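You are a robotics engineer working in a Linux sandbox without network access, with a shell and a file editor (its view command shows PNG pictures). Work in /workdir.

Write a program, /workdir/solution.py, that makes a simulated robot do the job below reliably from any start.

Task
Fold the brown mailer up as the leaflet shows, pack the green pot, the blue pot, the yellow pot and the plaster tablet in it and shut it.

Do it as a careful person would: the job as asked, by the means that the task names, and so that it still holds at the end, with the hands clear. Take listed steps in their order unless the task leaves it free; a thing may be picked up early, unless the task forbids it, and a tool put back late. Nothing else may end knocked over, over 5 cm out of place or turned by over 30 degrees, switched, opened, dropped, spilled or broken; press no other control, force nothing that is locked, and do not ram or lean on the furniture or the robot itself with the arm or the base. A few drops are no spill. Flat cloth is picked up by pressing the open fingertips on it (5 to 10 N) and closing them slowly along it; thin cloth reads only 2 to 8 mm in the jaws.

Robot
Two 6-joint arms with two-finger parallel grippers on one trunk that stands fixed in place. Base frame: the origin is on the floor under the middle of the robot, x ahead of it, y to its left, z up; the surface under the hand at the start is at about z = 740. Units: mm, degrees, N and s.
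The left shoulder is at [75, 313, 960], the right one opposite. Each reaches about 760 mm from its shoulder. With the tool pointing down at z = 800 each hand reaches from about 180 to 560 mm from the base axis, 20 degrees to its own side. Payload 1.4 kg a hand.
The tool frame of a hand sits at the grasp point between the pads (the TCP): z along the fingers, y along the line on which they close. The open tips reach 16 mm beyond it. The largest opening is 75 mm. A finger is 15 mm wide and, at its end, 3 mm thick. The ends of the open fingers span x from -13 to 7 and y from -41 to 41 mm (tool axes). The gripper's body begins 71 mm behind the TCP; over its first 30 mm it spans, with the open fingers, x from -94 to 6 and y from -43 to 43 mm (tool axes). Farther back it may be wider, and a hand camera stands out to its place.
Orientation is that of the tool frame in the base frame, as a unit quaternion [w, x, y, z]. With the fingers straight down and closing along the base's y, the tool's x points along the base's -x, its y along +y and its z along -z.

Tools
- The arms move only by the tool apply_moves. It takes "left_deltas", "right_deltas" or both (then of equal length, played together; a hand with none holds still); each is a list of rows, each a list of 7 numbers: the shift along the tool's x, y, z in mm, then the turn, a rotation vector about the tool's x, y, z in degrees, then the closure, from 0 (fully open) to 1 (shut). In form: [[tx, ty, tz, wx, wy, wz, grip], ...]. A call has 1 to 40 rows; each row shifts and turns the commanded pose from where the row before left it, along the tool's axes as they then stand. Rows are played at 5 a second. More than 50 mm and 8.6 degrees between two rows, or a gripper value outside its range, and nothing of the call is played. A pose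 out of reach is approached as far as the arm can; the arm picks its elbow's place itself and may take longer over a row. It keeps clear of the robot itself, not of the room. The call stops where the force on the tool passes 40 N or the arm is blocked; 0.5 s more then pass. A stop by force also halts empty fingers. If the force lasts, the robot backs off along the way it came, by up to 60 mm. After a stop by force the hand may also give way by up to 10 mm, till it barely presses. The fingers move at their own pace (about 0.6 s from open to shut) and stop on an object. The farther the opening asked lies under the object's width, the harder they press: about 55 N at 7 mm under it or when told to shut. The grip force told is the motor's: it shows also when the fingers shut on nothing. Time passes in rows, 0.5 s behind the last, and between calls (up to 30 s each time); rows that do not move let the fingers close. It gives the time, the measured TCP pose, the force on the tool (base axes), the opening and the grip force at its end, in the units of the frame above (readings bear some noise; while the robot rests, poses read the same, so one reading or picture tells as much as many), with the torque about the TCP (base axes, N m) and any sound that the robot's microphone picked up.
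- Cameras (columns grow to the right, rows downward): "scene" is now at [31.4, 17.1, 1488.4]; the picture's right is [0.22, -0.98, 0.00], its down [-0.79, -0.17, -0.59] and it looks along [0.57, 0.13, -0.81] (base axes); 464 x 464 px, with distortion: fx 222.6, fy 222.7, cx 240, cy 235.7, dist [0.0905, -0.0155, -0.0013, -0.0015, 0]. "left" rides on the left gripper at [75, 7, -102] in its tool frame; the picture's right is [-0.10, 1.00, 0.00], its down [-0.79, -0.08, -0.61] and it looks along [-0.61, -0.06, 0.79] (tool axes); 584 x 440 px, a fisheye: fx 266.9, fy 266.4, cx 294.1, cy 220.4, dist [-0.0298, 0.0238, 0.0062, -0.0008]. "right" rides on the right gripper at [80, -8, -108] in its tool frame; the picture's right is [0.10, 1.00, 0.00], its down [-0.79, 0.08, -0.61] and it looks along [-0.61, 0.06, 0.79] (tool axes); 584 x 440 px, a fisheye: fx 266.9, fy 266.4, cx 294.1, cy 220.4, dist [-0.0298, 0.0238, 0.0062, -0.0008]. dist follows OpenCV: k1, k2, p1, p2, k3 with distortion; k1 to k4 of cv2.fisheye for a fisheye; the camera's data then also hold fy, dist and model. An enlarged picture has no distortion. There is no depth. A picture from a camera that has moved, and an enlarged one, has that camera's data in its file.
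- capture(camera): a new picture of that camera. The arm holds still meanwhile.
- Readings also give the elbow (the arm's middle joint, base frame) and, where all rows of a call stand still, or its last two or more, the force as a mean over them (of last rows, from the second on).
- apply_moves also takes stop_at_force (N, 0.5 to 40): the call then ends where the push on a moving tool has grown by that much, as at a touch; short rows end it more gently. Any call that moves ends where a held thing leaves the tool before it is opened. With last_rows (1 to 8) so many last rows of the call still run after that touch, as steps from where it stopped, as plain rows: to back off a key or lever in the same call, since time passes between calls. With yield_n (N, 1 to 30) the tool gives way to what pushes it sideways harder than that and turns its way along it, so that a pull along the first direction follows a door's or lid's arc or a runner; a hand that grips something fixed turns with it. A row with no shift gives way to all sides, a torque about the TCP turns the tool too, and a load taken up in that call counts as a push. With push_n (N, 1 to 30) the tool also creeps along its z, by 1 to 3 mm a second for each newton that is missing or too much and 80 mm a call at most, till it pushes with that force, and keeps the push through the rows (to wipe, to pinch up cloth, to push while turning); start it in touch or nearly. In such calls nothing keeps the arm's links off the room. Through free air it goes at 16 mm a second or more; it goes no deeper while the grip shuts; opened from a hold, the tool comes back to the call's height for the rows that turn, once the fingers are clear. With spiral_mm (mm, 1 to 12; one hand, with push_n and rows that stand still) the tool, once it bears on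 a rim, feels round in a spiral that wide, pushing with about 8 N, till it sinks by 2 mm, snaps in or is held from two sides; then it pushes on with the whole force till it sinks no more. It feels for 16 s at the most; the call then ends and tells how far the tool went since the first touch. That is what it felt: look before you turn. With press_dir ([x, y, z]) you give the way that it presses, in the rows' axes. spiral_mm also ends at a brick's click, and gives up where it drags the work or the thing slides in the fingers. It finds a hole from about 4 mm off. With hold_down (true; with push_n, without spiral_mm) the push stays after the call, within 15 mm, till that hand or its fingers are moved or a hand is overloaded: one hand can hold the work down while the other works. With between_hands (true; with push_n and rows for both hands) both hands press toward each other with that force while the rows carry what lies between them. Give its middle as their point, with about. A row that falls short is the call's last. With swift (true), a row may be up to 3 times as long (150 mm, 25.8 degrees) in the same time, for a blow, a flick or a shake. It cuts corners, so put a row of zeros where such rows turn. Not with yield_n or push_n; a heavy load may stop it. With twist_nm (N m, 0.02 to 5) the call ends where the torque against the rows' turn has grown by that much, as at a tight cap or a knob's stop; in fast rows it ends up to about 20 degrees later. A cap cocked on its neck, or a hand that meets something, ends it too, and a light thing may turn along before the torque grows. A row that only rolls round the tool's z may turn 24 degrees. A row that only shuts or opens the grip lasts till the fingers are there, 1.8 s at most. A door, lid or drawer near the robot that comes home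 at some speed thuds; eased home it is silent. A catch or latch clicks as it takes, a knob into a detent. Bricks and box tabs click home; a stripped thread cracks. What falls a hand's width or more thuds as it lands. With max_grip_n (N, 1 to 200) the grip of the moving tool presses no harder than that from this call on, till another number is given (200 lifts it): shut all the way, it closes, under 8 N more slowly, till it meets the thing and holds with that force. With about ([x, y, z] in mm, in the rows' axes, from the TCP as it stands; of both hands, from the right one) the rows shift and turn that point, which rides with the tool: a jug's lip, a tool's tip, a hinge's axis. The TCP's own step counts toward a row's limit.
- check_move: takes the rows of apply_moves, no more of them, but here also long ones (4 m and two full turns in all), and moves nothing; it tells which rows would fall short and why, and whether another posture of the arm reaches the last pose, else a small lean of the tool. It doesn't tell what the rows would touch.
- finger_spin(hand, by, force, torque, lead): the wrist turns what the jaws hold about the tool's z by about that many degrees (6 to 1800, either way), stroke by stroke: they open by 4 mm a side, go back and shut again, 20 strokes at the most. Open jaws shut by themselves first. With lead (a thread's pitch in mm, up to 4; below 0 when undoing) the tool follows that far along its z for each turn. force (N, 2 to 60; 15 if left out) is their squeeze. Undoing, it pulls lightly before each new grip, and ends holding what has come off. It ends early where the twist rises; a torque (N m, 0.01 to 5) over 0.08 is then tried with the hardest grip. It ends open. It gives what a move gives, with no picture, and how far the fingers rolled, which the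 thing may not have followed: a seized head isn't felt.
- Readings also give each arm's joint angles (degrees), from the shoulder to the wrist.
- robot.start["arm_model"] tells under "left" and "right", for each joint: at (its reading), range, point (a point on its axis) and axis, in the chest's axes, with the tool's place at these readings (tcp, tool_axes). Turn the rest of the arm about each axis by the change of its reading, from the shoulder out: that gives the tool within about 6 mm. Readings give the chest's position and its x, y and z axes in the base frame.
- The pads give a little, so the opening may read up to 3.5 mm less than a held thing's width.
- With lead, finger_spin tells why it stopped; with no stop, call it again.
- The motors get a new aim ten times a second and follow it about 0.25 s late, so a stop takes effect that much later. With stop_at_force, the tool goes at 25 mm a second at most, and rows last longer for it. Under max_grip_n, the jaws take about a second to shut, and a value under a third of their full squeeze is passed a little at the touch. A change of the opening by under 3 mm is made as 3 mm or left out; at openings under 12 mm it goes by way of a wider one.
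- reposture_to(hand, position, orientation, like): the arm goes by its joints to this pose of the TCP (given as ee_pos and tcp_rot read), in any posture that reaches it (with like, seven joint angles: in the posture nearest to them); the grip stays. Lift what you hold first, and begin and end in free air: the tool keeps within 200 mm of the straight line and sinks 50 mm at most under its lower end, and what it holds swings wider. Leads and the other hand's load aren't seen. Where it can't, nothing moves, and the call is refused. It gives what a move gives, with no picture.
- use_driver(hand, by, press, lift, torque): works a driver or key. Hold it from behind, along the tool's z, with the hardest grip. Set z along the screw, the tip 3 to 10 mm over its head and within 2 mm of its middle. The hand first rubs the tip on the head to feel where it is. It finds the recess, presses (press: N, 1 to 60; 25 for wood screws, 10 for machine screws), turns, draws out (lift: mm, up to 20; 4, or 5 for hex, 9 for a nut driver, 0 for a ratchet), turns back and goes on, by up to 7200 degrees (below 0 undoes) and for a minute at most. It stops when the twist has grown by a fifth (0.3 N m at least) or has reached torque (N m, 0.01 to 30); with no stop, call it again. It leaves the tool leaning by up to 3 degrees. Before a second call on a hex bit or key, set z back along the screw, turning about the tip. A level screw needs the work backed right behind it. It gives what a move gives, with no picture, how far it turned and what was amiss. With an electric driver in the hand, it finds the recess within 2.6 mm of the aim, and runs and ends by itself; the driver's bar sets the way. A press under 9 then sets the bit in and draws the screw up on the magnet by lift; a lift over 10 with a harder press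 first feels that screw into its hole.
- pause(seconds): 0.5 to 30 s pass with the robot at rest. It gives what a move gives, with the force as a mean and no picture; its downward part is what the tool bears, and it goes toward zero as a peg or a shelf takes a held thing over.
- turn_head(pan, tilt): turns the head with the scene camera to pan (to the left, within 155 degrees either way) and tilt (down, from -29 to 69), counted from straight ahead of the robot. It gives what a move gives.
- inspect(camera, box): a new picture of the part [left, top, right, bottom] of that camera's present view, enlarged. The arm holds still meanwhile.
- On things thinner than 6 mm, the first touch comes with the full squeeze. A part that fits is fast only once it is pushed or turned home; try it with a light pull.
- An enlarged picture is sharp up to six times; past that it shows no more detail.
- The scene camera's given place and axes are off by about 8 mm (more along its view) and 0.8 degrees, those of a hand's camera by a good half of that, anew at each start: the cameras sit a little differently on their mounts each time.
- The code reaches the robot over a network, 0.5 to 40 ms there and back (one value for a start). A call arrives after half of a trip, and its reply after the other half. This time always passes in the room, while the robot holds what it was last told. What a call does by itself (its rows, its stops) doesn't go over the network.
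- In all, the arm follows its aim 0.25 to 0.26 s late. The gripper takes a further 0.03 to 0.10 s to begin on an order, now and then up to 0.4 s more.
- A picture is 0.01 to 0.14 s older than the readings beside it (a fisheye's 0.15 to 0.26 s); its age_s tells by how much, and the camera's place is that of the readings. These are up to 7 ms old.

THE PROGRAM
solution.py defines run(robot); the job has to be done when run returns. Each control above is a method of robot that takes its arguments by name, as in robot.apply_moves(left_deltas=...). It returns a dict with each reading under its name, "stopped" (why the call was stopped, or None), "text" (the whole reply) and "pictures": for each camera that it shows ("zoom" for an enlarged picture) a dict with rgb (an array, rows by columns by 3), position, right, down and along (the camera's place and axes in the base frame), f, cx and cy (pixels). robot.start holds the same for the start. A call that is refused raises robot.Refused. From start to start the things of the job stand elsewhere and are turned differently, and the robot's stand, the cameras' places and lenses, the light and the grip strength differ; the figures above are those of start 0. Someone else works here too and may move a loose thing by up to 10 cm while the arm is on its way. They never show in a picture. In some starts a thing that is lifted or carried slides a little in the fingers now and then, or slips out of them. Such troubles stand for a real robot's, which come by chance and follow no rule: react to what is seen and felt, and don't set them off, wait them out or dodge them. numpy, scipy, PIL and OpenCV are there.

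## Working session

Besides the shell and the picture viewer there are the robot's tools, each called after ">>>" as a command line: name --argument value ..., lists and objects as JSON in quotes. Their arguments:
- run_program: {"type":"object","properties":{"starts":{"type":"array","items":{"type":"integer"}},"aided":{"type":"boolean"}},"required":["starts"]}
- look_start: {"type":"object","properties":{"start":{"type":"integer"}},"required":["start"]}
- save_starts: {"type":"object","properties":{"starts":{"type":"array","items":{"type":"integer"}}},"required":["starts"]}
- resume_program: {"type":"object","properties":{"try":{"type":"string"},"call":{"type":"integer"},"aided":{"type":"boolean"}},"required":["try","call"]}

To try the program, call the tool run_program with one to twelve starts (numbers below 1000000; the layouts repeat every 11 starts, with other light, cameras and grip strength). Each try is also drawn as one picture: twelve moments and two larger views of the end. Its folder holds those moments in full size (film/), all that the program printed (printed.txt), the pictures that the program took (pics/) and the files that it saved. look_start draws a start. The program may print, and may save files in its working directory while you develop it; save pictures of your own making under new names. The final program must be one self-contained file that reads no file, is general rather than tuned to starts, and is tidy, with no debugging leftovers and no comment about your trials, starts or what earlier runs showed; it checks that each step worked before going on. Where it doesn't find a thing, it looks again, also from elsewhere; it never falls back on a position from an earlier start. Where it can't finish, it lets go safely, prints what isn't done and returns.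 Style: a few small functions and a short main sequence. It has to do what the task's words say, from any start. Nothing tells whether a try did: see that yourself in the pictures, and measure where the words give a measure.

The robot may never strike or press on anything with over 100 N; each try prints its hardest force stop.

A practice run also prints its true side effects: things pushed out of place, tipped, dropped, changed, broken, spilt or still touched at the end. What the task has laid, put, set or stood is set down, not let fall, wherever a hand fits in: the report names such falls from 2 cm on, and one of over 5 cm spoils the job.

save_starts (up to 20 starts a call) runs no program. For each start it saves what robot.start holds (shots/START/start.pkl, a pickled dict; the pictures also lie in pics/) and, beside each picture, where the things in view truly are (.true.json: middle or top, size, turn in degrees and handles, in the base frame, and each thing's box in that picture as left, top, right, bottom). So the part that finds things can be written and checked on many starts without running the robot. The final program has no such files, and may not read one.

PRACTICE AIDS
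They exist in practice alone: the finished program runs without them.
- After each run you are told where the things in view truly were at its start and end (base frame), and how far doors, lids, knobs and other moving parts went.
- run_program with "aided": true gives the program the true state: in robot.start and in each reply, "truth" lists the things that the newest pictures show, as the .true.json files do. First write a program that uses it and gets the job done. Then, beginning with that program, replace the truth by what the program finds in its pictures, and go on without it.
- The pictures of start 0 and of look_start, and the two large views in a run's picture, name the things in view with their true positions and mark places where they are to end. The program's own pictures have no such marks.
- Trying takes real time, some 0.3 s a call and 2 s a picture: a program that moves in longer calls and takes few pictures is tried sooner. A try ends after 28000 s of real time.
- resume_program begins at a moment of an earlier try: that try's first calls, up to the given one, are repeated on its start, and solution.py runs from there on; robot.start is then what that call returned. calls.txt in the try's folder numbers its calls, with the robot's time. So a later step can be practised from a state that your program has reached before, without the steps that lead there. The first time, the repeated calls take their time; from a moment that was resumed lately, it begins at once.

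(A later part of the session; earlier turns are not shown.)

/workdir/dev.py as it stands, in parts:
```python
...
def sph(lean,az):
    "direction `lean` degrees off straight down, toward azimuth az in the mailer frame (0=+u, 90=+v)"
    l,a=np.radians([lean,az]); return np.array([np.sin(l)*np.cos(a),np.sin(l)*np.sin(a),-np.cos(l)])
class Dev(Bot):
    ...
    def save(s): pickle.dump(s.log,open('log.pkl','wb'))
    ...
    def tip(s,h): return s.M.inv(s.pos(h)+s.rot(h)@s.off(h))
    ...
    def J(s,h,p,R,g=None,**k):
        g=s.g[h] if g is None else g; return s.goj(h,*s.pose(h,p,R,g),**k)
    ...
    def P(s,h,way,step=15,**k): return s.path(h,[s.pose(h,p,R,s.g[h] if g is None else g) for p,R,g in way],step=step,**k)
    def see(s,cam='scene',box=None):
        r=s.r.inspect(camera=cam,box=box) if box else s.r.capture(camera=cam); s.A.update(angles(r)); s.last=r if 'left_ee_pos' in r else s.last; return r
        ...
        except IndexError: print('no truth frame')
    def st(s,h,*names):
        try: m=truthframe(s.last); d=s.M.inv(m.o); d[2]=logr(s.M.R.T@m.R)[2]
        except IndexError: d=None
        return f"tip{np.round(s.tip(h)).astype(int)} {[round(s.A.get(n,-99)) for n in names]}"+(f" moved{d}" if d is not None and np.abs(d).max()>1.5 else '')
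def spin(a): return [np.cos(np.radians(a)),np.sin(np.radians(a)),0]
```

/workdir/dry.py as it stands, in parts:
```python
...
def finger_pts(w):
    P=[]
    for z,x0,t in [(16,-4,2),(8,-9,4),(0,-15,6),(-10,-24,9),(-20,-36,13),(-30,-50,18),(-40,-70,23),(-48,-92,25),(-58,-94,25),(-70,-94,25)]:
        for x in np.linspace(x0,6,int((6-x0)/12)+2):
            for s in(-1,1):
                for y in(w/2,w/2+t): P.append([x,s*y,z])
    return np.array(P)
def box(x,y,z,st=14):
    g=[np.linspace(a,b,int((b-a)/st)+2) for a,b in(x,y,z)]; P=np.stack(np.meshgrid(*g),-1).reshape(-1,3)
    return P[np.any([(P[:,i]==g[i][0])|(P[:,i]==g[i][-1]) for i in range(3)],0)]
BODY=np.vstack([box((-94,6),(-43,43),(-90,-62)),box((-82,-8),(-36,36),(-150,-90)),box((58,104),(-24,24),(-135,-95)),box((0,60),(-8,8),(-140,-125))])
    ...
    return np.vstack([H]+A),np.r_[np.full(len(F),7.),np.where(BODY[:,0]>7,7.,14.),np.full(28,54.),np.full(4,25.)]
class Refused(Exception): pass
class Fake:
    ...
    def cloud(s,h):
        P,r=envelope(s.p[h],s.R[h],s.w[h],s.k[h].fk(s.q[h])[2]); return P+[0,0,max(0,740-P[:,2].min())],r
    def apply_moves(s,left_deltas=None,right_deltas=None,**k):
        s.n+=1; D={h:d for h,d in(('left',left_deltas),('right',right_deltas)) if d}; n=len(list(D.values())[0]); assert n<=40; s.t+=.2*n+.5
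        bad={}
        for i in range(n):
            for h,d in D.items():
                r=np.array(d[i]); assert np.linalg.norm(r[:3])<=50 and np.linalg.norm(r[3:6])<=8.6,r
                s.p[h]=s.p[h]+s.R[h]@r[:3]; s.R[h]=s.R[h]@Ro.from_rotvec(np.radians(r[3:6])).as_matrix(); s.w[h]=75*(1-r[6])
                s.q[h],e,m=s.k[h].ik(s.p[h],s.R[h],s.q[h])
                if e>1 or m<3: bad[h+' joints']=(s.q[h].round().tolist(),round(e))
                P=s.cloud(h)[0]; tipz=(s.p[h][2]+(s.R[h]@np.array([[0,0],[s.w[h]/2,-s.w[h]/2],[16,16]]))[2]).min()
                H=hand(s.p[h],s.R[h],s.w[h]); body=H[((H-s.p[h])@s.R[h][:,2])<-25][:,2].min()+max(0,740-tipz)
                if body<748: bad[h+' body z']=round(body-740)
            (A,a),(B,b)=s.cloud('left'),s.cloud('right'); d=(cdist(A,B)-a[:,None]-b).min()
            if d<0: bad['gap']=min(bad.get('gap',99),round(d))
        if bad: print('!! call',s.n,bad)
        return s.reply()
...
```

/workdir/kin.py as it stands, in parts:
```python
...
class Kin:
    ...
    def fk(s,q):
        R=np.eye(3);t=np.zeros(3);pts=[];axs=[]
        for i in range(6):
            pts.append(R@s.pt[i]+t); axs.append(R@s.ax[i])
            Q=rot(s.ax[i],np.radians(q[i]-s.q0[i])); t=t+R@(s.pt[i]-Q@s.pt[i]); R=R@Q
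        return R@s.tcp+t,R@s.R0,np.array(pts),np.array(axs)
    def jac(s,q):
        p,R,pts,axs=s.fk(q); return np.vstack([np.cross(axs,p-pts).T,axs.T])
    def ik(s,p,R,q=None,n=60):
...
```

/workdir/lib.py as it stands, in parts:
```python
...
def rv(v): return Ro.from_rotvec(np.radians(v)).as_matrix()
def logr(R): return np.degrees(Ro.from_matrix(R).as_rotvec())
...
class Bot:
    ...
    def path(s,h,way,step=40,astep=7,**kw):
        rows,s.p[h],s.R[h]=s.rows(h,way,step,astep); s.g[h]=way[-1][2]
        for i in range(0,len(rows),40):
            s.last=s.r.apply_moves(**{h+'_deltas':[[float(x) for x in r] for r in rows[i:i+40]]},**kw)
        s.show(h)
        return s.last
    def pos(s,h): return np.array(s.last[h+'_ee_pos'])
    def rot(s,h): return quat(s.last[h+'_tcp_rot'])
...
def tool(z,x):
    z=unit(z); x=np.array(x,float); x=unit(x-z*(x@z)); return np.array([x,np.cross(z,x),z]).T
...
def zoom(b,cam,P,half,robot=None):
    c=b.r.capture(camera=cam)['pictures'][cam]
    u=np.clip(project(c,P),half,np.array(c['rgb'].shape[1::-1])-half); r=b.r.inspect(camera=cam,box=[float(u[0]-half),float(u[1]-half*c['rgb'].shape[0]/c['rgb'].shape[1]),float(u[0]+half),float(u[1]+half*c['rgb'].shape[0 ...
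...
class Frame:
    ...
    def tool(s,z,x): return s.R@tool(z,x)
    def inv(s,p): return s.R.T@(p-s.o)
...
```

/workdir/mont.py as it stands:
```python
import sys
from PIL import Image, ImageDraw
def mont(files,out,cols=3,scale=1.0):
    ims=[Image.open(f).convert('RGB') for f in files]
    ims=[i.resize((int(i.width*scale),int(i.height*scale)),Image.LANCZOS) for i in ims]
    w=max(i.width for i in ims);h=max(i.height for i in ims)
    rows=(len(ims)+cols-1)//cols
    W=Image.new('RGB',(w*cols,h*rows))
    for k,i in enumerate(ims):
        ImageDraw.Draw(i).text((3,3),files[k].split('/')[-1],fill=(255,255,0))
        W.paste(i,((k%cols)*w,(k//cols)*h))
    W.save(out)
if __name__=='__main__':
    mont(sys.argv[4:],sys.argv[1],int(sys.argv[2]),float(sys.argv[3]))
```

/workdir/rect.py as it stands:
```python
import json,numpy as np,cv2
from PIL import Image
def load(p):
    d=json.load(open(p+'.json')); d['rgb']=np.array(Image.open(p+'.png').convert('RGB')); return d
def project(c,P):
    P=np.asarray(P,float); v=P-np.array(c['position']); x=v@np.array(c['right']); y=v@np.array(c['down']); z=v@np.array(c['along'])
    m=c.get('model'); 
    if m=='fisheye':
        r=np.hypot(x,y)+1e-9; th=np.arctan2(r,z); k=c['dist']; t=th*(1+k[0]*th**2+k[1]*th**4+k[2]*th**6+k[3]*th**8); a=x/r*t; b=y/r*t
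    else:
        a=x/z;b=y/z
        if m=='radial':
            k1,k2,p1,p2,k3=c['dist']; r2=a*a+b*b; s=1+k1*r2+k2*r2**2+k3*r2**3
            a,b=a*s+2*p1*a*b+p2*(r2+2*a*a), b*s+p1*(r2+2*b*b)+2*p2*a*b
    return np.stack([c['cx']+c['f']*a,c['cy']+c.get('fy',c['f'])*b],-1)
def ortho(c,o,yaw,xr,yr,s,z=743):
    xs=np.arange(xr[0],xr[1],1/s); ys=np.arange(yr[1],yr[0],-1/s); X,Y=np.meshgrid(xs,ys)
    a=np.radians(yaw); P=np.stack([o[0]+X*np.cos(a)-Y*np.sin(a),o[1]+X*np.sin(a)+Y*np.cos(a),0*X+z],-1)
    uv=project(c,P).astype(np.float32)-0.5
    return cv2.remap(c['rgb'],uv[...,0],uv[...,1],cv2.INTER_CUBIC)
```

>>> run_program --starts '[0]' --aided true

```text
start 0: the program ran to its end; ended at 60 s after 30 calls; force stops 0; side effects: post box is still touched; picture: runs/017_start0/film.png
truly, at the start (base frame, mm): brown mailer middle [416.0, 61.0, 741.0], turned -94.0 degrees; green pot middle [593.0, 257.0, 754.0], turned 108.0 degrees; brown mailer inside top [420.0, 60.0, 743.0], turned -94.0 degrees; blue pot middle [528.0, 335.0, 754.0], turned 101.0 degrees; yellow pot middle [586.0, -125.0, 754.0], turned 15.0 degrees; plaster tablet middle [559.0, -211.0, 750.0], turned -95.0 degrees; tall blue weir middle [500.0, -400.0, 784.0], turned -90.0 degrees; middle yellow weir middle [500.0, -440.0, 779.0], turned -90.0 degrees; trap lid middle [388.0, -595.0, 753.0], turned -90.0 degrees; low green weir middle [500.0, -360.0, 774.0], turned -90.0 degrees; trap tank middle [570.0, -609.0, 792.0], turned -90.0 degrees; brown mailer left inner wall middle [428.0, 246.0, 741.0], turned to 0.0 degrees (shut 90.0, open 0.0); brown mailer right inner wall middle [404.0, -125.0, 741.0], turned to 0.0 degrees (shut 90.0, open 0.0); brown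 mailer left wall top middle [426.0, 218.0, 741.0], turned to 0.0 degrees (shut 90.0, open 0.0); plate middle [680.0, 690.0, 831.0], turned 90.0 degrees; brown mailer left front ear middle [351.0, 186.0, 741.0], turned to -0.0 degrees (shut 90.0, open 0.0)
truly, at the end (base frame, mm): brown mailer middle [419.0, 58.0, 741.0], turned -92.0 degrees; green pot middle [593.0, 257.0, 754.0], turned 108.0 degrees; brown mailer inside top [423.0, 58.0, 743.0], turned -92.0 degrees; blue pot middle [528.0, 335.0, 754.0], turned 101.0 degrees; yellow pot middle [586.0, -125.0, 754.0], turned 15.0 degrees; plaster tablet middle [559.0, -211.0, 750.0], turned -95.0 degrees; brown mailer back wall middle [493.0, 56.0, 741.0], turned to 0.0 degrees (shut 90.0, open 0.0); brown mailer front wall middle [344.0, 61.0, 742.0], turned to 0.1 degrees (shut 90.0, open 0.0); brown mailer left outer wall middle [423.0, 187.0, 742.0], turned to 0.0 degrees (shut 90.0, open 0.0); brown mailer left back ear middle [496.0, 177.0, 742.0], turned to 0.0 degrees (shut 90.0, open 0.0); brown mailer lid middle [566.0, 53.0, 742.0], turned to -0.0 degrees (shut 90.0, open 0.0); brown mailer right front ear middle [341.0, -60.0, 742.0], turned to 0.0 degrees (shut 90.0, open 0.0); brown mailer left front ear middle [350.0, 182.0, 742.0], turned to 0.0 degrees (shut 90.0, open 0.0); brown mailer left wall top middle [425.0, 216.0, 742.0], turned to -0.0 degrees (shut 90.0, open 0.0); brown mailer left lid wing middle [571.0, 163.0, 742.0], turned to 0.0 degrees (shut 90.0, open 0.0); brown mailer right back ear middle [487.0, -65.0, 742.0], turned to 0.0 degrees (shut 90.0, open 0.0)
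truly, parts that move: brown mailer left inner wall turns from 90 (shut) to 0 (open) degrees: 0 at the start, 0 to 0 on the way, 0 at the end; brown mailer right inner wall turns from 90 (shut) to 0 (open) degrees: 0 at the start, 0 to 0 on the way, 0 at the end; brown mailer left wall top turns from 90 (shut) to 0 (open) degrees: 0 at the start, 0 to 0 on the way, -0 at the end; brown mailer left front ear turns from 90 (shut) to 0 (open) degrees: -0 at the start, -0 to -0 on the way, 0 at the end; brown mailer back wall turns from 90 (shut) to 0 (open) degrees: -0 at the start, -0 to -0 on the way, 0 at the end; brown mailer front wall turns from 90 (shut) to 0 (open) degrees: 0 at the start, 0 to 0.1 on the way, 0.1 at the end; brown mailer left outer wall turns from 90 (shut) to 0 (open) degrees: -0 at the start, -0 to -0 on the way, 0 at the end; brown mailer left back ear turns from 90 (shut) to 0 (open) degrees: 0 at the start, 0 to 0 on the way, 0 at the end
holder [-14.1  14.    1.2]
z0 3.3703526323897672
tip[  41 -101    3] [0]
tip[ 50 -98   6] [0] moved[1.9 1.1 1. ]
tip[ 43 -71  20] [0] moved[1.9 1.1 1. ]
tip[ 44 -68  26] [0] moved[1.9 1.1 1. ]
tip[ 46 -66  31] [0] moved[1.9 1.1 1. ]
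tip[ 42 -60  45] [0] moved[1.9 1.1 1. ]
50 tip[ 42 -58  47] [0] moved[1.9 1.1 1. ]
70 tip[ 47 -48  46] [0] moved[1.9 1.1 1. ]
90 tip[ 47 -33  41] [0] moved[1.9 1.1 1. ]
110 tip[ 48 -22  33] [0] moved[1.9 1.1 1. ]
130 tip[ 48 -14  21] [0] moved[1.9 1.1 1. ]
150 tip[43 -9 12] [0] moved[1.9 2.1 1. ]
170 tip[37 -3 11] [0] moved[1.9 2.1 1. ]
rest tip[ 45 -72  34] [0] moved[1.9 2.1 1. ]
max tip[36 -3 12] [0] moved[1.9 2.1 2. ]
rest tip[ 45 -72  34] [0] moved[1.9 2.1 2. ]
max tip[39 -3 12] [0] moved[1.8 3.1 2. ]
rest tip[ 47 -73  32] [0] moved[2.8 3.2 2. ]
tip[  43 -128   88] [0] moved[2.8 3.2 2. ]
```

```bash
cd /workdir && cat > showlog.py <<'E'
import pickle,numpy as np,sys
from lib import *
from kin import Kin
st=pickle.load(open('shots/0/start.pkl','rb')); K={h:Kin(st,h) for h in('left','right')}
M=Frame(*map(float,sys.argv[4:7])) if len(sys.argv)>4 else Frame(416,61,-94)
for h,p,R,q,F,T in pickle.load(open(sys.argv[1]+'/log.pkl','rb'))[int(sys.argv[2]):int(sys.argv[3])]:
    a,A=K[h].fk(q)[:2]; print(h[0],M.inv(p),'err',M.R.T@(a-p),M.R.T@logr(A@R.T),'dq',K[h].ik(p,R,q)[0]-q,'F',M.R.T@F)
E
python3 showlog.py runs/017_start0 0 10; python3 showlog.py runs/012_start0 0 1 2>/dev/null; cat runs/012_start0/printed.txt | cut -c1-200 | head -40
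cat > solution.py <<'E'
import sys,os; sys.path.insert(0,'/workdir')
from dev import *
def run(robot):
    b=Dev(robot); L,R='left','right'; b.M=Frame(416,61,-94)
    zoom(b,R,b.M(45,-100,0),50); zoom(b,L,b.M(45,-100,0),50)
E
```

```text
l [-20.9  14.5  84.2] err [-1.9  0.4  3.6] [ 0.6 -0.1 -0.2] dq [ 0.2  0.9 -0.6  0.1 -0.2  0.4] F [-0.4 -2.3  0.5]
l [-20.9  14.5  22.2] err [-0.1  3.2  7.7] [ 1.1 -0.2 -0.1] dq [ 0.1  1.2 -0.2 -0.1 -0.2  0.2] F [0.1 0.1 1.8]
l [-17.9  12.5 -40.8] err [-2.7  6.  56.2] [-0.6 -1.   1.8] dq [ 1.1  6.   1.3 -7.2  1.2 -0.7] F [-5.8 -6.8 17.8]
r [  74.  -138.7   88.8] err [-2.2  1.2  5.5] [-0.2  0.8  0.1] dq [ 0.2  0.6  0.5 -0.5  0.6  0.3] F [-0.3  0.8  3.2]
r [  44.  -100.7   48.8] err [ 0.7 -3.6  3.8] [-0.3  0.1 -0.1] dq [-0.3  0.8 -0.5 -0.5  0.3 -0.4] F [ 3.3 -2.5  1.2]
r [  44.  -100.7   10.8] err [-5.6 -0.4 11.1] [ 0.1  1.  -0.1] dq [-0.3  1.3  0.7 -1.1  0.3 -0.4] F [ 1.1 -1.6  6.2]
r [ 44.  -56.7  14.1] err [ -4.3 -31.7   5.9] [-5.1  0.2  0.6] dq [-2.1  1.6 -0.7 -3.5  4.4 -1.9] F [ 5.9 -9.9  4. ]
r [ 44.  -56.7  32.1] err [  4.6 -29.1  -9.1] [-5.9 -1.2 -0.1] dq [-1.2 -0.4 -1.  -2.9  4.4 -1.7] F [ 0.  -4.6 -1.6]
r [ 47.3 -56.6  42. ] err [-1.6 -3.5 -3.9] [-1.2  0.2 -0.5] dq [-0.1 -0.7  0.5 -0.4  0.9 -0.9] F [-5.6  3.9 -1.9]
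r [ 50.9 -56.1  47.5] err [-0.4 -0.9 -4. ] [-0.3 -0.7 -0.5] dq [-0.3 -0.9  0.6 -0.4 -0.6 -0.6] F [-6.5  3.8 -2.9]
[ -3.3 -33.2 -23.4]
2 30 0 0 202,3:[0, 2, 1] 202,5:[0, 2, 2] 197,10:[1, 1, 1] 185,18:[1, 1, 1] 179,30:[1, 1, 1] 172,42:[1, 1, 1] 161,57:[1, 1, 1] 143,79:[1, 1, 1] 124,91:[1, 1, -99]
  rest 231,127:[1, 1, 1]
12 30 25 45 204,0:[1, 1, 1] 202,3:[2, 1, 1] 200,14:[5, 4, 4] 198,21:[8, 6, 6] 194,29:[9, 9, 8] 185,39:[12, 14, 13] 169,54:[27, 11, 10] 151,69:[46, 8, 6] 132,78:[62, 6, 5]
  rest 231,132:[27, 1, 1]
```

>>> resume_program --try "017_start0" --call 8 --aided true

```text
start 0: the program ran to its end; ended at 17 s after 4 calls; force stops 0; side effects: post box is still touched; post box front is still touched; picture: runs/018_start0/film.png
truly, at the start (base frame, mm): brown mailer middle [416.0, 61.0, 741.0], turned -94.0 degrees; green pot middle [593.0, 257.0, 754.0], turned 108.0 degrees; brown mailer inside top [420.0, 60.0, 743.0], turned -94.0 degrees; blue pot middle [528.0, 335.0, 754.0], turned 101.0 degrees; yellow pot middle [586.0, -125.0, 754.0], turned 15.0 degrees; plaster tablet middle [559.0, -211.0, 750.0], turned -95.0 degrees; tall blue weir middle [500.0, -400.0, 784.0], turned -90.0 degrees; middle yellow weir middle [500.0, -440.0, 779.0], turned -90.0 degrees; trap lid middle [388.0, -595.0, 753.0], turned -90.0 degrees; low green weir middle [500.0, -360.0, 774.0], turned -90.0 degrees; trap tank middle [570.0, -609.0, 792.0], turned -90.0 degrees; brown mailer left inner wall middle [428.0, 246.0, 741.0], turned to 0.0 degrees (shut 90.0, open 0.0); brown mailer right inner wall middle [404.0, -125.0, 741.0], turned to 0.0 degrees (shut 90.0, open 0.0); brown mailer left wall top middle [426.0, 218.0, 741.0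], turned to 0.0 degrees (shut 90.0, open 0.0); plate middle [680.0, 690.0, 831.0], turned 90.0 degrees; brown mailer left front ear middle [351.0, 186.0, 741.0], turned to -0.0 degrees (shut 90.0, open 0.0)
truly, at the end (base frame, mm): brown mailer middle [416.0, 60.0, 741.0], turned -94.0 degrees; green pot middle [593.0, 257.0, 754.0], turned 108.0 degrees; brown mailer inside top [420.0, 60.0, 743.0], turned -94.0 degrees; blue pot middle [528.0, 335.0, 754.0], turned 101.0 degrees; yellow pot middle [586.0, -125.0, 754.0], turned 15.0 degrees; brown mailer front wall middle [342.0, 65.0, 741.0], turned to 0.0 degrees (shut 90.0, open 0.0); brown mailer back wall middle [490.0, 55.0, 741.0], turned to 0.0 degrees (shut 90.0, open 0.0); brown mailer right front ear middle [335.0, -56.0, 741.0], turned to 0.0 degrees (shut 90.0, open 0.0); brown mailer left outer wall middle [424.0, 189.0, 741.0], turned to 0.0 degrees (shut 90.0, open 0.0); brown mailer left back ear middle [497.0, 176.0, 741.0], turned to 0.0 degrees (shut 90.0, open 0.0); brown mailer right outer wall middle [408.0, -68.0, 741.0], turned to 0.0 degrees (shut 90.0, open 0.0); brown mailer lid middle [563.0, 51.0, 742.0], turned to -0.0 degrees (shut 90.0, open 0.0); brown mailer left wall top middle [426.0, 218.0, 742.0], turned to -0.0 degrees (shut 90.0, open 0.0); brown mailer left front ear middle [351.0, 186.0, 741.0], turned to 0.0 degrees (shut 90.0, open 0.0); brown mailer right wall top middle [406.0, -97.0, 742.0], turned to -0.0 degrees (shut 90.0, open 0.0); brown mailer left lid wing middle [571.0, 161.0, 742.0], turned to 0.0 degrees (shut 90.0, open 0.0)
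truly, parts that move: brown mailer left inner wall turns from 90 (shut) to 0 (open) degrees: 0 at the start, 0 to 0 on the way, 0 at the end; brown mailer right inner wall turns from 90 (shut) to 0 (open) degrees: 0 at the start, 0 to 0 on the way, 0 at the end; brown mailer left wall top turns from 90 (shut) to 0 (open) degrees: 0 at the start, 0 to 0 on the way, -0 at the end; brown mailer left front ear turns from 90 (shut) to 0 (open) degrees: -0 at the start, -0 to -0 on the way, 0 at the end; brown mailer back wall turns from 90 (shut) to 0 (open) degrees: -0 at the start, -0 to -0 on the way, 0 at the end; brown mailer front wall turns from 90 (shut) to 0 (open) degrees: 0 at the start, 0 to 0 on the way, 0 at the end; brown mailer left outer wall turns from 90 (shut) to 0 (open) degrees: -0 at the start, -0 to -0 on the way, 0 at the end; brown mailer left back ear turns from 90 (shut) to 0 (open) degrees: 0 at the start, 0 to 0 on the way, 0 at the end
```

```bash
cd /workdir && python3 mont.py m.png 2 0.9 $(ls runs/018_start0/pics/*.png | tail -4)
```

```text
(no output)
```

View /workdir/m.png

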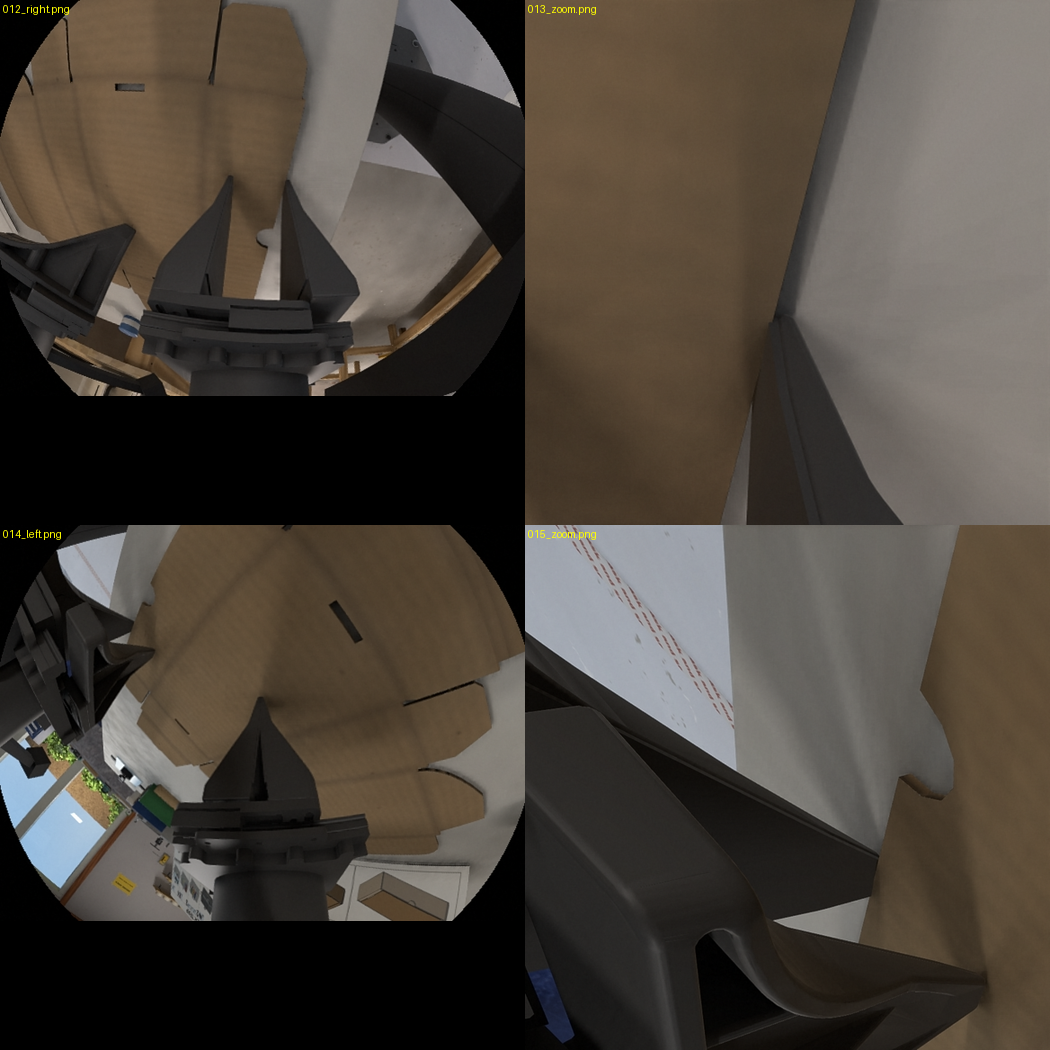

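```bash
cd /workdir && cat > solution.py <<'E'
import sys,os; sys.path.insert(0,'/workdir')
from dev import *
def run(robot):
    b=Dev(robot); L,R='left','right'
    RL=tool(sph(30,-30),spin(235))
    b.J(L,(-25,12,70),RL,1); b.T(L,(-25,12,8)); b.T(L,(-22,10,-58)); print('holder',b.tip(L))
    def RR(tilt,roll): return rv([tilt,0,0])@rv([0,roll,0])@tool([0,0,-1],[1,0,0])
    b.side[R]=-np.sign(RR(12,0)[2,1]); U=50
    b.J(R,(U+30,-150,70),RR(15,0),.35); b.T(R,(U,-112,30)); b.see(R)
    b.T(R,(U,-112,-10)); z0=b.tip(R)[2]; print('z0',z0)
    b.T(R,(U,-100+32,z0-10),RR(19,0)); print(b.st(R,'front'))
    for z,v,tl,ro in ((8,-68,19,0),(14,-68,19,6),(20,-68,19,12),(26,-67,21,25),(32,-66,32,25),(36,-62,45,25)):
        b.T(R,(U,v,z0+z),RR(tl,ro)); print(b.st(R,'front'))
    b.see(R)
    def arc(a,r=38,l=18):
        a=np.radians(a); return (U,-49-r*np.cos(a)+l*np.sin(a),2+r*np.sin(a)+l*np.cos(a))
    if b.A['front']>10:
        for a in range(50,171,20):
            b.T(R,arc(a),RR(45,25),.7); print(a,b.st(R,'front'))
        b.see(R)
        def back():
            b.P(R,[(arc(a),RR(45,25),None) for a in range(130,20,-20)]); print('rest',b.st(R,'front'))
        def forth():
            b.P(R,[(arc(a),RR(45,25),None) for a in range(50,171,20)]); print('max',b.st(R,'front'))
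        back(); forth(); back(); forth(); robot.pause(seconds=20); back()
    b.T(R,(U,-130,90)); print(b.st(R,'front')); b.see(R)
    b.save()
E
python3 dry.py 0
```

```text
calls 17 time 23
```

>>> run_program --starts '[0]' --aided true

```text
start 0: the program ran to its end; ended at 23 s after 17 calls; force stops 0; side effects: post box is still touched; picture: runs/019_start0/film.png
truly, at the start (base frame, mm): brown mailer middle [416.0, 61.0, 741.0], turned -94.0 degrees; green pot middle [593.0, 257.0, 754.0], turned 108.0 degrees; brown mailer inside top [420.0, 60.0, 743.0], turned -94.0 degrees; blue pot middle [528.0, 335.0, 754.0], turned 101.0 degrees; yellow pot middle [586.0, -125.0, 754.0], turned 15.0 degrees; plaster tablet middle [559.0, -211.0, 750.0], turned -95.0 degrees; tall blue weir middle [500.0, -400.0, 784.0], turned -90.0 degrees; middle yellow weir middle [500.0, -440.0, 779.0], turned -90.0 degrees; trap lid middle [388.0, -595.0, 753.0], turned -90.0 degrees; low green weir middle [500.0, -360.0, 774.0], turned -90.0 degrees; trap tank middle [570.0, -609.0, 792.0], turned -90.0 degrees; brown mailer left inner wall middle [428.0, 246.0, 741.0], turned to 0.0 degrees (shut 90.0, open 0.0); brown mailer right inner wall middle [404.0, -125.0, 741.0], turned to 0.0 degrees (shut 90.0, open 0.0); brown mailer left wall top middle [426.0, 218.0, 741.0], turned to 0.0 degrees (shut 90.0, open 0.0); plate middle [680.0, 690.0, 831.0], turned 90.0 degrees; brown mailer left front ear middle [351.0, 186.0, 741.0], turned to -0.0 degrees (shut 90.0, open 0.0)
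truly, at the end (base frame, mm): brown mailer middle [421.0, 57.0, 741.0], turned -91.0 degrees; green pot middle [593.0, 257.0, 754.0], turned 108.0 degrees; brown mailer inside top [425.0, 57.0, 743.0], turned -91.0 degrees; blue pot middle [528.0, 335.0, 754.0], turned 101.0 degrees; yellow pot middle [586.0, -125.0, 754.0], turned 15.0 degrees; plaster tablet middle [559.0, -211.0, 750.0], turned -95.0 degrees; brown mailer back wall middle [495.0, 56.0, 741.0], turned to 0.0 degrees (shut 90.0, open 0.0); brown mailer left outer wall middle [422.0, 186.0, 741.0], turned to 0.0 degrees (shut 90.0, open 0.0); brown mailer left back ear middle [495.0, 177.0, 741.0], turned to 0.0 degrees (shut 90.0, open 0.0); brown mailer front wall middle [346.0, 58.0, 741.0], turned to 0.0 degrees (shut 90.0, open 0.0); brown mailer left wall top middle [423.0, 215.0, 742.0], turned to -0.0 degrees (shut 90.0, open 0.0); brown mailer left front ear middle [349.0, 179.0, 741.0], turned to 0.0 degrees (shut 90.0, open 0.0); brown mailer lid middle [568.0, 55.0, 742.0], turned to -0.0 degrees (shut 90.0, open 0.0); brown mailer right front ear middle [346.0, -63.0, 742.0], turned to 0.0 degrees (shut 90.0, open 0.0); brown mailer left lid wing middle [570.0, 165.0, 742.0], turned to 0.0 degrees (shut 90.0, open 0.0); brown mailer left inner wall middle [423.0, 243.0, 742.0], turned to -0.0 degrees (shut 90.0, open 0.0)
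truly, parts that move: brown mailer left inner wall turns from 90 (shut) to 0 (open) degrees: 0 at the start, 0 to 0 on the way, -0 at the end; brown mailer right inner wall turns from 90 (shut) to 0 (open) degrees: 0 at the start, 0 to 0 on the way, 0 at the end; brown mailer left wall top turns from 90 (shut) to 0 (open) degrees: 0 at the start, 0 to 0 on the way, -0 at the end; brown mailer left front ear turns from 90 (shut) to 0 (open) degrees: -0 at the start, -0 to -0 on the way, 0 at the end; brown mailer back wall turns from 90 (shut) to 0 (open) degrees: -0 at the start, -0 to -0 on the way, 0 at the end; brown mailer left outer wall turns from 90 (shut) to 0 (open) degrees: -0 at the start, -0 to -0 on the way, 0 at the end; brown mailer left back ear turns from 90 (shut) to 0 (open) degrees: 0 at the start, 0 to 0 on the way, 0 at the end; brown mailer front wall turns from 90 (shut) to 0 (open) degrees: 0 at the start, 0 to 0 on the way, 0 at the end
holder [-24.4  16.8   0.9]
z0 3.4072536215567193
tip[ 49 -96   3] [0] moved[2.7 4.2 3. ]
tip[ 55 -94   5] [0] moved[2.7 4.2 3. ]
tip[ 57 -93   6] [0] moved[3.6 5.3 3. ]
tip[ 49 -70  21] [0] moved[3.6 5.3 3. ]
tip[ 50 -68  25] [0] moved[3.6 5.3 3. ]
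tip[ 52 -67  30] [0] moved[3.6 5.3 3. ]
tip[ 47 -60  44] [0] moved[3.6 5.3 3. ]
tip[  48 -129   89] [0] moved[3.6 5.3 3. ]
```

```bash
cd /workdir && cat > t3.py <<'E'
import pickle,numpy as np
from lib import *
from kin import Kin
np.set_printoptions(precision=2)
st=pickle.load(open('shots/0/start.pkl','rb')); K={h:Kin(st,h) for h in('left','right')}
X=[];Y=[]
for r in('017','019'):
  for h,p,R,q,F,T in pickle.load(open(f'runs/{r}_start0/log.pkl','rb')):
    J=K[h].jac(q); J[:3]/=1000; X.append(np.radians(K[h].ik(p,R,q)[0]-q)); Y.append(-J.T@np.r_[F,T])
X=np.array(X);Y=np.array(Y)
for i in range(6):
    k=X[:,i]@Y[:,i]/(X[:,i]@X[:,i]); print(i,round(k,1),'resid',np.std(Y[:,i]-k*X[:,i]).round(2))
for x,y in list(zip(X,Y))[-22:]: print(np.degrees(x),y)
E
python3 t3.py
```

```text
0 50.2 resid 0.36
1 49.8 resid 0.73
2 77.0 resid 0.78
3 19.0 resid 0.76
4 12.5 resid 0.23
5 9.3 resid 0.12
[-0.57  1.15 -0.48 -0.05 -0.75 -0.38] [ 0.06  1.61 -1.05 -0.31 -0.6   0.07]
[-0.49  2.13 -0.24  1.38 -1.41  0.05] [-0.23  2.69 -0.27  0.21 -0.61  0.09]
[ 0.24 -0.64  0.76 -0.88  0.36  0.23] [ 0.43  0.17  0.4   0.1  -0.06  0.2 ]
[-0.59  2.03 -0.14  1.48 -1.51  0.05] [-0.09  2.36  0.01  0.29 -0.59  0.12]
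[ 0.24 -0.44  0.45 -0.68  0.36  0.23] [-0.   -0.61  0.71  0.23  0.42  0.1 ]
[-0.49  2.23 -0.54  1.38 -1.51  0.15] [-0.52  2.11 -0.2   0.17 -0.38  0.06]
[ 0.24 -0.64  0.36 -0.77  0.36  0.23] [ 0.73 -0.07 -0.26 -0.2  -0.25  0.18]
[ 0.32 -0.83  0.52  0.33  0.46  0.29] [ 0.12 -0.44  0.22  0.2   0.25 -0.02]
[ 0.18  0.89 -0.75  0.16 -0.43  0.3 ] [-0.24 -0.07 -0.12 -0.07 -0.01  0.07]
[ 0.08  1.19 -0.11 -0.17 -0.43  0.2 ] [-0.06  0.64  0.18 -0.22  0.11 -0.07]
[ 1.18  6.11  1.32 -7.55  1.41 -0.74] [ 1.11  5.89  0.69 -2.91  0.5  -0.24]
[ 0.3   0.63  0.64 -0.53  0.67  0.16] [-0.03  0.98  1.02  0.3  -0.09  0.07]
[-0.31  0.78 -0.68 -0.47  0.22 -0.42] [ 0.29 -0.16 -0.99 -0.82 -0.08 -0.12]
[-0.31  1.69  0.53 -1.29  0.12 -0.42] [-0.44  2.2   0.67 -0.45  0.06 -0.06]
[-1.83  2.14 -0.82 -4.01  3.15 -1.85] [-2.02  0.75 -1.72 -1.9   0.77 -0.44]
[-1.23  0.01 -1.29 -2.21  3.25 -1.55] [-0.7  -0.46 -1.66 -1.27  0.45 -0.28]
[-1.12 -1.51  0.35 -3.81  2.78 -1.65] [-1.74 -0.18  1.26  1.05  0.78 -0.11]
[-0.01 -0.61  0.56 -0.52  0.65 -0.51] [-0.74  0.55  2.6   1.75  0.41  0.08]
[-0.16 -0.85  0.53 -0.49 -0.16 -0.24] [-0.78 -0.3  -0.11 -0.03  0.27 -0.13]
[ 0.32 -0.75  0.17 -0.31  0.52 -0.54] [-0.07 -0.2   1.44  0.77  0.31  0.04]
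[ 0.26  0.62  0.56 -0.58  0.36 -0.62] [ 0.35  1.58  1.44  0.66 -0.21  0.14]
[ 0.14 -0.59  0.5   0.08  0.3  -0.04] [ 0.02 -0.16  1.79  0.99  0.49  0.08]
```

```bash
cd /workdir
python3 - <<'E'
s=open('dev.py').read()
s=s.replace("""    def st(s,h,*names):""","""    def box(s):
        t=[t for t in s.last.get('truth',[]) if t['name']=='brown mailer']
        return f" box{np.round(s.M.inv(np.array(t[0]['centre']))).astype(int)} yaw{t[0]['yaw']} tilt{t[0].get('tilt')}" if t else ''
    def sb(s,h,*names): return f"tip{np.round(s.tip(h)).astype(int)} {[round(s.A.get(n,-99)) for n in names]}"+s.box()
    def st(s,h,*names):""")
open('dev.py','w').write(s)
E
cat > solution.py <<'E'
import sys,os; sys.path.insert(0,'/workdir')
from dev import *
def run(robot):
    b=Dev(robot); L,R='left','right'
    RL=tool(sph(25,45),spin(225))
    b.J(L,(25,130,70),RL,1); b.T(L,(25,130,8)); b.T(L,(25,130,-40)); print('holder',b.tip(L))
    def RR(tilt,roll): return rv([tilt,0,0])@rv([0,roll,0])@tool([0,0,-1],[1,0,0])
    b.side[R]=-np.sign(RR(12,0)[2,1]); U=45
    b.J(R,(U,-112,70),RR(12,0),.1); b.T(R,(U,-112,20)); b.see(R)
    b.T(R,(U,-112,-10)); z0=b.tip(R)[2]; print('z0',z0)
    def arc(a,pen,lift=0):
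        a=np.radians(a); return (U,100-(200-pen)*np.cos(a),z0+(200-pen)*np.sin(a)+lift)
    b.T(R,arc(0,22,-10),RR(14,0)); print(b.sb(R,'front','back','lid'))
    for a,pen,tl,ro in ((1,22,14,0),(3,22,14,10),(6,22,14,25),(10,22,26,25),(14,22,38,25),(18,22,45,25),(22,22,45,25)):
        b.T(R,arc(a,pen,5),RR(tl,ro)); print(b.sb(R,'front','back','lid'))
    b.T(R,arc(22,30,-5)); print(b.sb(R,'front','back','lid'))
    b.see(R)
    b.save()
E
python3 dry.py 0
```

```text
!! call 4 {'gap': -33}
!! call 5 {'gap': -19}
!! call 8 {'gap': -1}
!! call 9 {'gap': -2}
calls 17 time 22
```

```bash
cd /workdir && python3 - <<'E'
s=open('dry.py').read()
s=s.replace("""d=(cdist(A,B)-a[:,None]-b).min()
            if d<0: bad['gap']=min(bad.get('gap',99),round(d))""","""D2=cdist(A,B)-a[:,None]-b; d=D2.min(); ia,ib=divmod(D2.argmin(),len(B))
            if d<0: bad['gap']=min(bad.get('gap',(99,)),(round(d),PART[ia],PART[ib],i))
            for h in D:
                P,r=s.cloud(h); e=(np.linalg.norm(np.maximum(0,np.maximum([-60,-380,880]-P,P-[130,380,925])),axis=1)-np.minimum(r,45))[np.array(PART)!='upper'].min()
                if e<0: bad[h+' plate']=round(e)""")
s=s.replace("class Refused","PART=['fin']*len(finger_pts(0))+['cam' if x>7 else 'body' for x in BODY[:,0]]+['upper']*8+['fore']*14+['w1']*6+['w2']*4\nclass Refused")
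open('dry.py','w').write(s)
E
sed -i 's/sph(25,45),spin(225)/sph(30,15),spin(190)/; s/(25,130,/(15,135,/g' solution.py; python3 dry.py 0
```

```text
!! call 4 {'gap': (-11, 'fore', 'w1', 15)}
!! call 5 {'gap': (-2, 'fore', 'w1', 0)}
calls 17 time 23
```

```bash
cd /workdir && sed -i 's/(15,135,/(5,135,/g; s/U=45/U=55/; s/b.J(R,(U,-112,70),RR(12,0),.1); b.T(R,(U,-112,20))/b.J(R,(U+30,-112,60),RR(12,10),.1); b.T(R,(U,-112,20),RR(12,0))/' solution.py; python3 dry.py 0
```

```text
calls 17 time 23
```

>>> run_program --starts '[0]' --aided true

```text
start 0: the program ran to its end; ended at 24 s after 17 calls; force stops 0; side effects: post box lid is still touched; picture: runs/020_start0/film.png
truly, at the start (base frame, mm): brown mailer middle [416.0, 61.0, 741.0], turned -94.0 degrees; green pot middle [593.0, 257.0, 754.0], turned 108.0 degrees; brown mailer inside top [420.0, 60.0, 743.0], turned -94.0 degrees; blue pot middle [528.0, 335.0, 754.0], turned 101.0 degrees; yellow pot middle [586.0, -125.0, 754.0], turned 15.0 degrees; plaster tablet middle [559.0, -211.0, 750.0], turned -95.0 degrees; tall blue weir middle [500.0, -400.0, 784.0], turned -90.0 degrees; middle yellow weir middle [500.0, -440.0, 779.0], turned -90.0 degrees; trap lid middle [388.0, -595.0, 753.0], turned -90.0 degrees; low green weir middle [500.0, -360.0, 774.0], turned -90.0 degrees; trap tank middle [570.0, -609.0, 792.0], turned -90.0 degrees; brown mailer left inner wall middle [428.0, 246.0, 741.0], turned to 0.0 degrees (shut 90.0, open 0.0); brown mailer right inner wall middle [404.0, -125.0, 741.0], turned to 0.0 degrees (shut 90.0, open 0.0); brown mailer left wall top middle [426.0, 218.0, 741.0], turned to 0.0 degrees (shut 90.0, open 0.0); plate middle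 [680.0, 690.0, 831.0], turned 90.0 degrees; brown mailer left front ear middle [351.0, 186.0, 741.0], turned to -0.0 degrees (shut 90.0, open 0.0)
truly, at the end (base frame, mm): brown mailer middle [429.0, 51.0, 742.0], turned -93.0 degrees; green pot middle [593.0, 257.0, 754.0], turned 108.0 degrees; brown mailer inside top [433.0, 51.0, 743.0], turned -93.0 degrees; blue pot middle [528.0, 335.0, 754.0], turned 101.0 degrees; yellow pot middle [586.0, -125.0, 754.0], turned 15.0 degrees; plaster tablet middle [559.0, -211.0, 750.0], turned -95.0 degrees; brown mailer lid middle [576.0, 43.0, 741.0], turned to 0.0 degrees (shut 90.0, open 0.0); brown mailer back wall middle [503.0, 47.0, 741.0], turned to 0.1 degrees (shut 90.0, open 0.0); brown mailer tuck flap middle [645.0, 39.0, 741.0], turned to 0.1 degrees (shut 90.0, open 0.0); brown mailer left lid wing middle [583.0, 153.0, 742.0], turned to 0.1 degrees (shut 90.0, open 0.0); brown mailer front wall middle [355.0, 56.0, 742.0], turned to -0.0 degrees (shut 90.0, open 0.0); brown mailer right front ear middle [349.0, -65.0, 742.0], turned to 0.0 degrees (shut 90.0, open 0.0); brown mailer right lid wing middle [571.0, -67.0, 742.0], turned to 0.1 degrees (shut 90.0, open 0.0); brown mailer right outer wall middle [422.0, -77.0, 742.0], turned to 0.0 degrees (shut 90.0, open 0.0); brown mailer left back ear middle [508.0, 168.0, 742.0], turned to 0.1 degrees (shut 90.0, open 0.0); brown mailer right back ear middle [495.0, -73.0, 742.0], turned to 0.1 degrees (shut 90.0, open 0.0)
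truly, parts that move: brown mailer left inner wall turns from 90 (shut) to 0 (open) degrees: 0 at the start, 0 to 0 on the way, 0 at the end; brown mailer right inner wall turns from 90 (shut) to 0 (open) degrees: 0 at the start, 0 to 0 on the way, 0 at the end; brown mailer left wall top turns from 90 (shut) to 0 (open) degrees: 0 at the start, 0 to 0 on the way, -0 at the end; brown mailer left front ear turns from 90 (shut) to 0 (open) degrees: -0 at the start, -0 to -0 on the way, -0 at the end; brown mailer lid turns from 90 (shut) to 0 (open) degrees: -0 at the start, -0 to 0.4 on the way, 0 at the end; brown mailer back wall turns from 90 (shut) to 0 (open) degrees: -0 at the start, -0 to 0.1 on the way, 0.1 at the end; brown mailer tuck flap turns from 90 (shut) to 0 (open) degrees: -0 at the start, -0 to 0.1 on the way, 0.1 at the end; brown mailer left lid wing turns from 90 (shut) to 0 (open) degrees: 0 at the start, 0 to 0.1 on the way, 0.1 at the end
holder [  9.2 146.8   4.4]
z0 2.606721898230489
tip[ 53 -99   2] [0, 0, 0] box[4 7 2] yaw-94.0 tilt0
tip[ 56 -90   6] [0, 0, 0] box[ 7 12  2] yaw-94.0 tilt0
tip[ 56 -81  12] [0, 0, 0] box[ 9 14  2] yaw-93.0 tilt0
tip[ 55 -79  23] [0, 0, 0] box[ 9 14  2] yaw-93.0 tilt0
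tip[ 56 -76  34] [0, 0, 0] box[ 9 14  2] yaw-93.0 tilt0
tip[ 56 -73  46] [0, 0, 0] box[ 9 14  2] yaw-93.0 tilt0
tip[ 56 -69  59] [0, 0, 0] box[ 9 14  2] yaw-93.0 tilt0
tip[ 59 -68  67] [0, 0, 0] box[ 9 14  2] yaw-93.0 tilt0
tip[ 57 -60  63] [0, 0, 0] box[ 9 14  2] yaw-93.0 tilt0
```

```bash
cd /workdir && cat > solution.py <<'E'
import sys,os; sys.path.insert(0,'/workdir')
from dev import *
def run(robot):
    b=Dev(robot); L,R='left','right'; b.M=Frame(400,0,-90); out=[]
    def rec(h):
        r=robot.pause(seconds=.6); b.last=r; out.append((h,b.p[h].copy(),b.R[h].copy(),b.q(h),r[h+'_ft_force'],r[h+'_wrist_torque'],b.pos(h),b.rot(h)))
    for h,p,Rm in ((R,(200,-70,0),tool(sph(0,0),spin(-60))),(R,(230,20,0),tool(sph(35,170),spin(-90))),(L,(-340,-20,0),tool(sph(25,90),spin(180))),(L,(-340,0,0),tool(sph(20,0),spin(270)))):
        p=np.array(p,float); b.J(h,p+[0,0,60],Rm,1); rec(h); b.T(h,p+[0,0,10]); rec(h)
        for d in ((0,0,-25),(0,0,-50),(30,0,-50),(0,30,-50),(-30,0,-50),(0,-30,-50),(0,0,-50),(0,0,-25),(0,0,60)):
            b.T(h,p+d,step=12); rec(h)
            if b.last['stopped']: break
    pickle.dump(out,open('/workdir/stiff.pkl','wb'))
E
python3 dry.py 0
```

```text
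calls 88 time 63
```

>>> run_program --starts '[0]' --aided true

```text
start 0: the program ran to its end; ended at 114 s after 88 calls; force stops 4, the hardest at 50 N; side effects: none; picture: runs/021_start0/film.png
truly, at the start (base frame, mm): brown mailer middle [416.0, 61.0, 741.0], turned -94.0 degrees; green pot middle [593.0, 257.0, 754.0], turned 108.0 degrees; brown mailer inside top [420.0, 60.0, 743.0], turned -94.0 degrees; blue pot middle [528.0, 335.0, 754.0], turned 101.0 degrees; yellow pot middle [586.0, -125.0, 754.0], turned 15.0 degrees; plaster tablet middle [559.0, -211.0, 750.0], turned -95.0 degrees; tall blue weir middle [500.0, -400.0, 784.0], turned -90.0 degrees; middle yellow weir middle [500.0, -440.0, 779.0], turned -90.0 degrees; trap lid middle [388.0, -595.0, 753.0], turned -90.0 degrees; low green weir middle [500.0, -360.0, 774.0], turned -90.0 degrees; trap tank middle [570.0, -609.0, 792.0], turned -90.0 degrees; brown mailer left inner wall middle [428.0, 246.0, 741.0], turned to 0.0 degrees (shut 90.0, open 0.0); brown mailer right inner wall middle [404.0, -125.0, 741.0], turned to 0.0 degrees (shut 90.0, open 0.0); brown mailer left wall top middle [426.0, 218.0, 741.0], turned to 0.0 degrees (shut 90.0, open 0.0); plate middle [680.0, 690.0, 831.0], turned 90.0 degrees; brown mailer left front ear middle [351.0, 186.0, 741.0], turned to -0.0 degrees (shut 90.0, open 0.0)
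truly, at the end (base frame, mm): brown mailer middle [416.0, 61.0, 741.0], turned -94.0 degrees; green pot middle [593.0, 257.0, 754.0], turned 108.0 degrees; brown mailer inside top [420.0, 60.0, 743.0], turned -94.0 degrees; blue pot middle [528.0, 335.0, 754.0], turned 101.0 degrees; yellow pot middle [586.0, -125.0, 754.0], turned 15.0 degrees; plaster tablet middle [559.0, -211.0, 750.0], turned -95.0 degrees; brown mailer right inner wall middle [404.0, -125.0, 741.0], turned to 0.0 degrees (shut 90.0, open 0.0); brown mailer left inner wall middle [428.0, 246.0, 741.0], turned to 0.0 degrees (shut 90.0, open 0.0); low green weir middle [500.0, -360.0, 774.0], turned -90.0 degrees; brown mailer left wall top middle [426.0, 218.0, 741.0], turned to 0.0 degrees (shut 90.0, open 0.0); brown mailer right wall top middle [406.0, -97.0, 741.0], turned to 0.0 degrees (shut 90.0, open 0.0); tall blue weir middle [500.0, -400.0, 784.0], turned -90.0 degrees; brown mailer left front ear middle [351.0, 186.0, 741.0], turned to -0.0 degrees (shut 90.0, open 0.0); brown mailer left outer wall middle [424.0, 189.0, 741.0], turned to -0.0 degrees (shut 90.0, open 0.0); brown mailer right outer wall middle [407.0, -68.0, 741.0], turned to -0.0 degrees (shut 90.0, open 0.0); brown mailer right back ear middle [481.0, -65.0, 741.0], turned to 0.0 degrees (shut 90.0, open 0.0)
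truly, parts that move: brown mailer left inner wall turns from 90 (shut) to 0 (open) degrees: 0 at the start, 0 to 0 on the way, 0 at the end; brown mailer right inner wall turns from 90 (shut) to 0 (open) degrees: 0 at the start, 0 to 0 on the way, 0 at the end; brown mailer left wall top turns from 90 (shut) to 0 (open) degrees: 0 at the start, 0 to 0 on the way, 0 at the end; brown mailer left front ear turns from 90 (shut) to 0 (open) degrees: -0 at the start, -0 to -0 on the way, -0 at the end; brown mailer right wall top turns from 90 (shut) to 0 (open) degrees: 0 at the start, 0 to 0 on the way, 0 at the end; brown mailer right front ear turns from 90 (shut) to 0 (open) degrees: -0 at the start, -0 to -0 on the way, -0 at the end; brown mailer right outer wall turns from 90 (shut) to 0 (open) degrees: -0 at the start, -0 to -0 on the way, -0 at the end; brown mailer right back ear turns from 90 (shut) to 0 (open) degrees: 0 at the start, 0 to 0 on the way, 0 at the end
STOP stopped in row 3 (right hand): the force on the tool passed its limit at 40 N (the readings are from after the stop); the commanded pose is now the me
STOP stopped in row 3 (left hand): the force on the tool passed its limit at 48 N (the readings are from after the stop); the commanded pose is now the mea
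STOP stopped in row 3 (left hand): the force on the tool passed its limit at 50 N (the readings are from after the stop); the commanded pose is now the mea
STOP stopped in row 4 (left hand): the force on the tool passed its limit at 43 N (the readings are from after the stop); the commanded pose is now the mea
```

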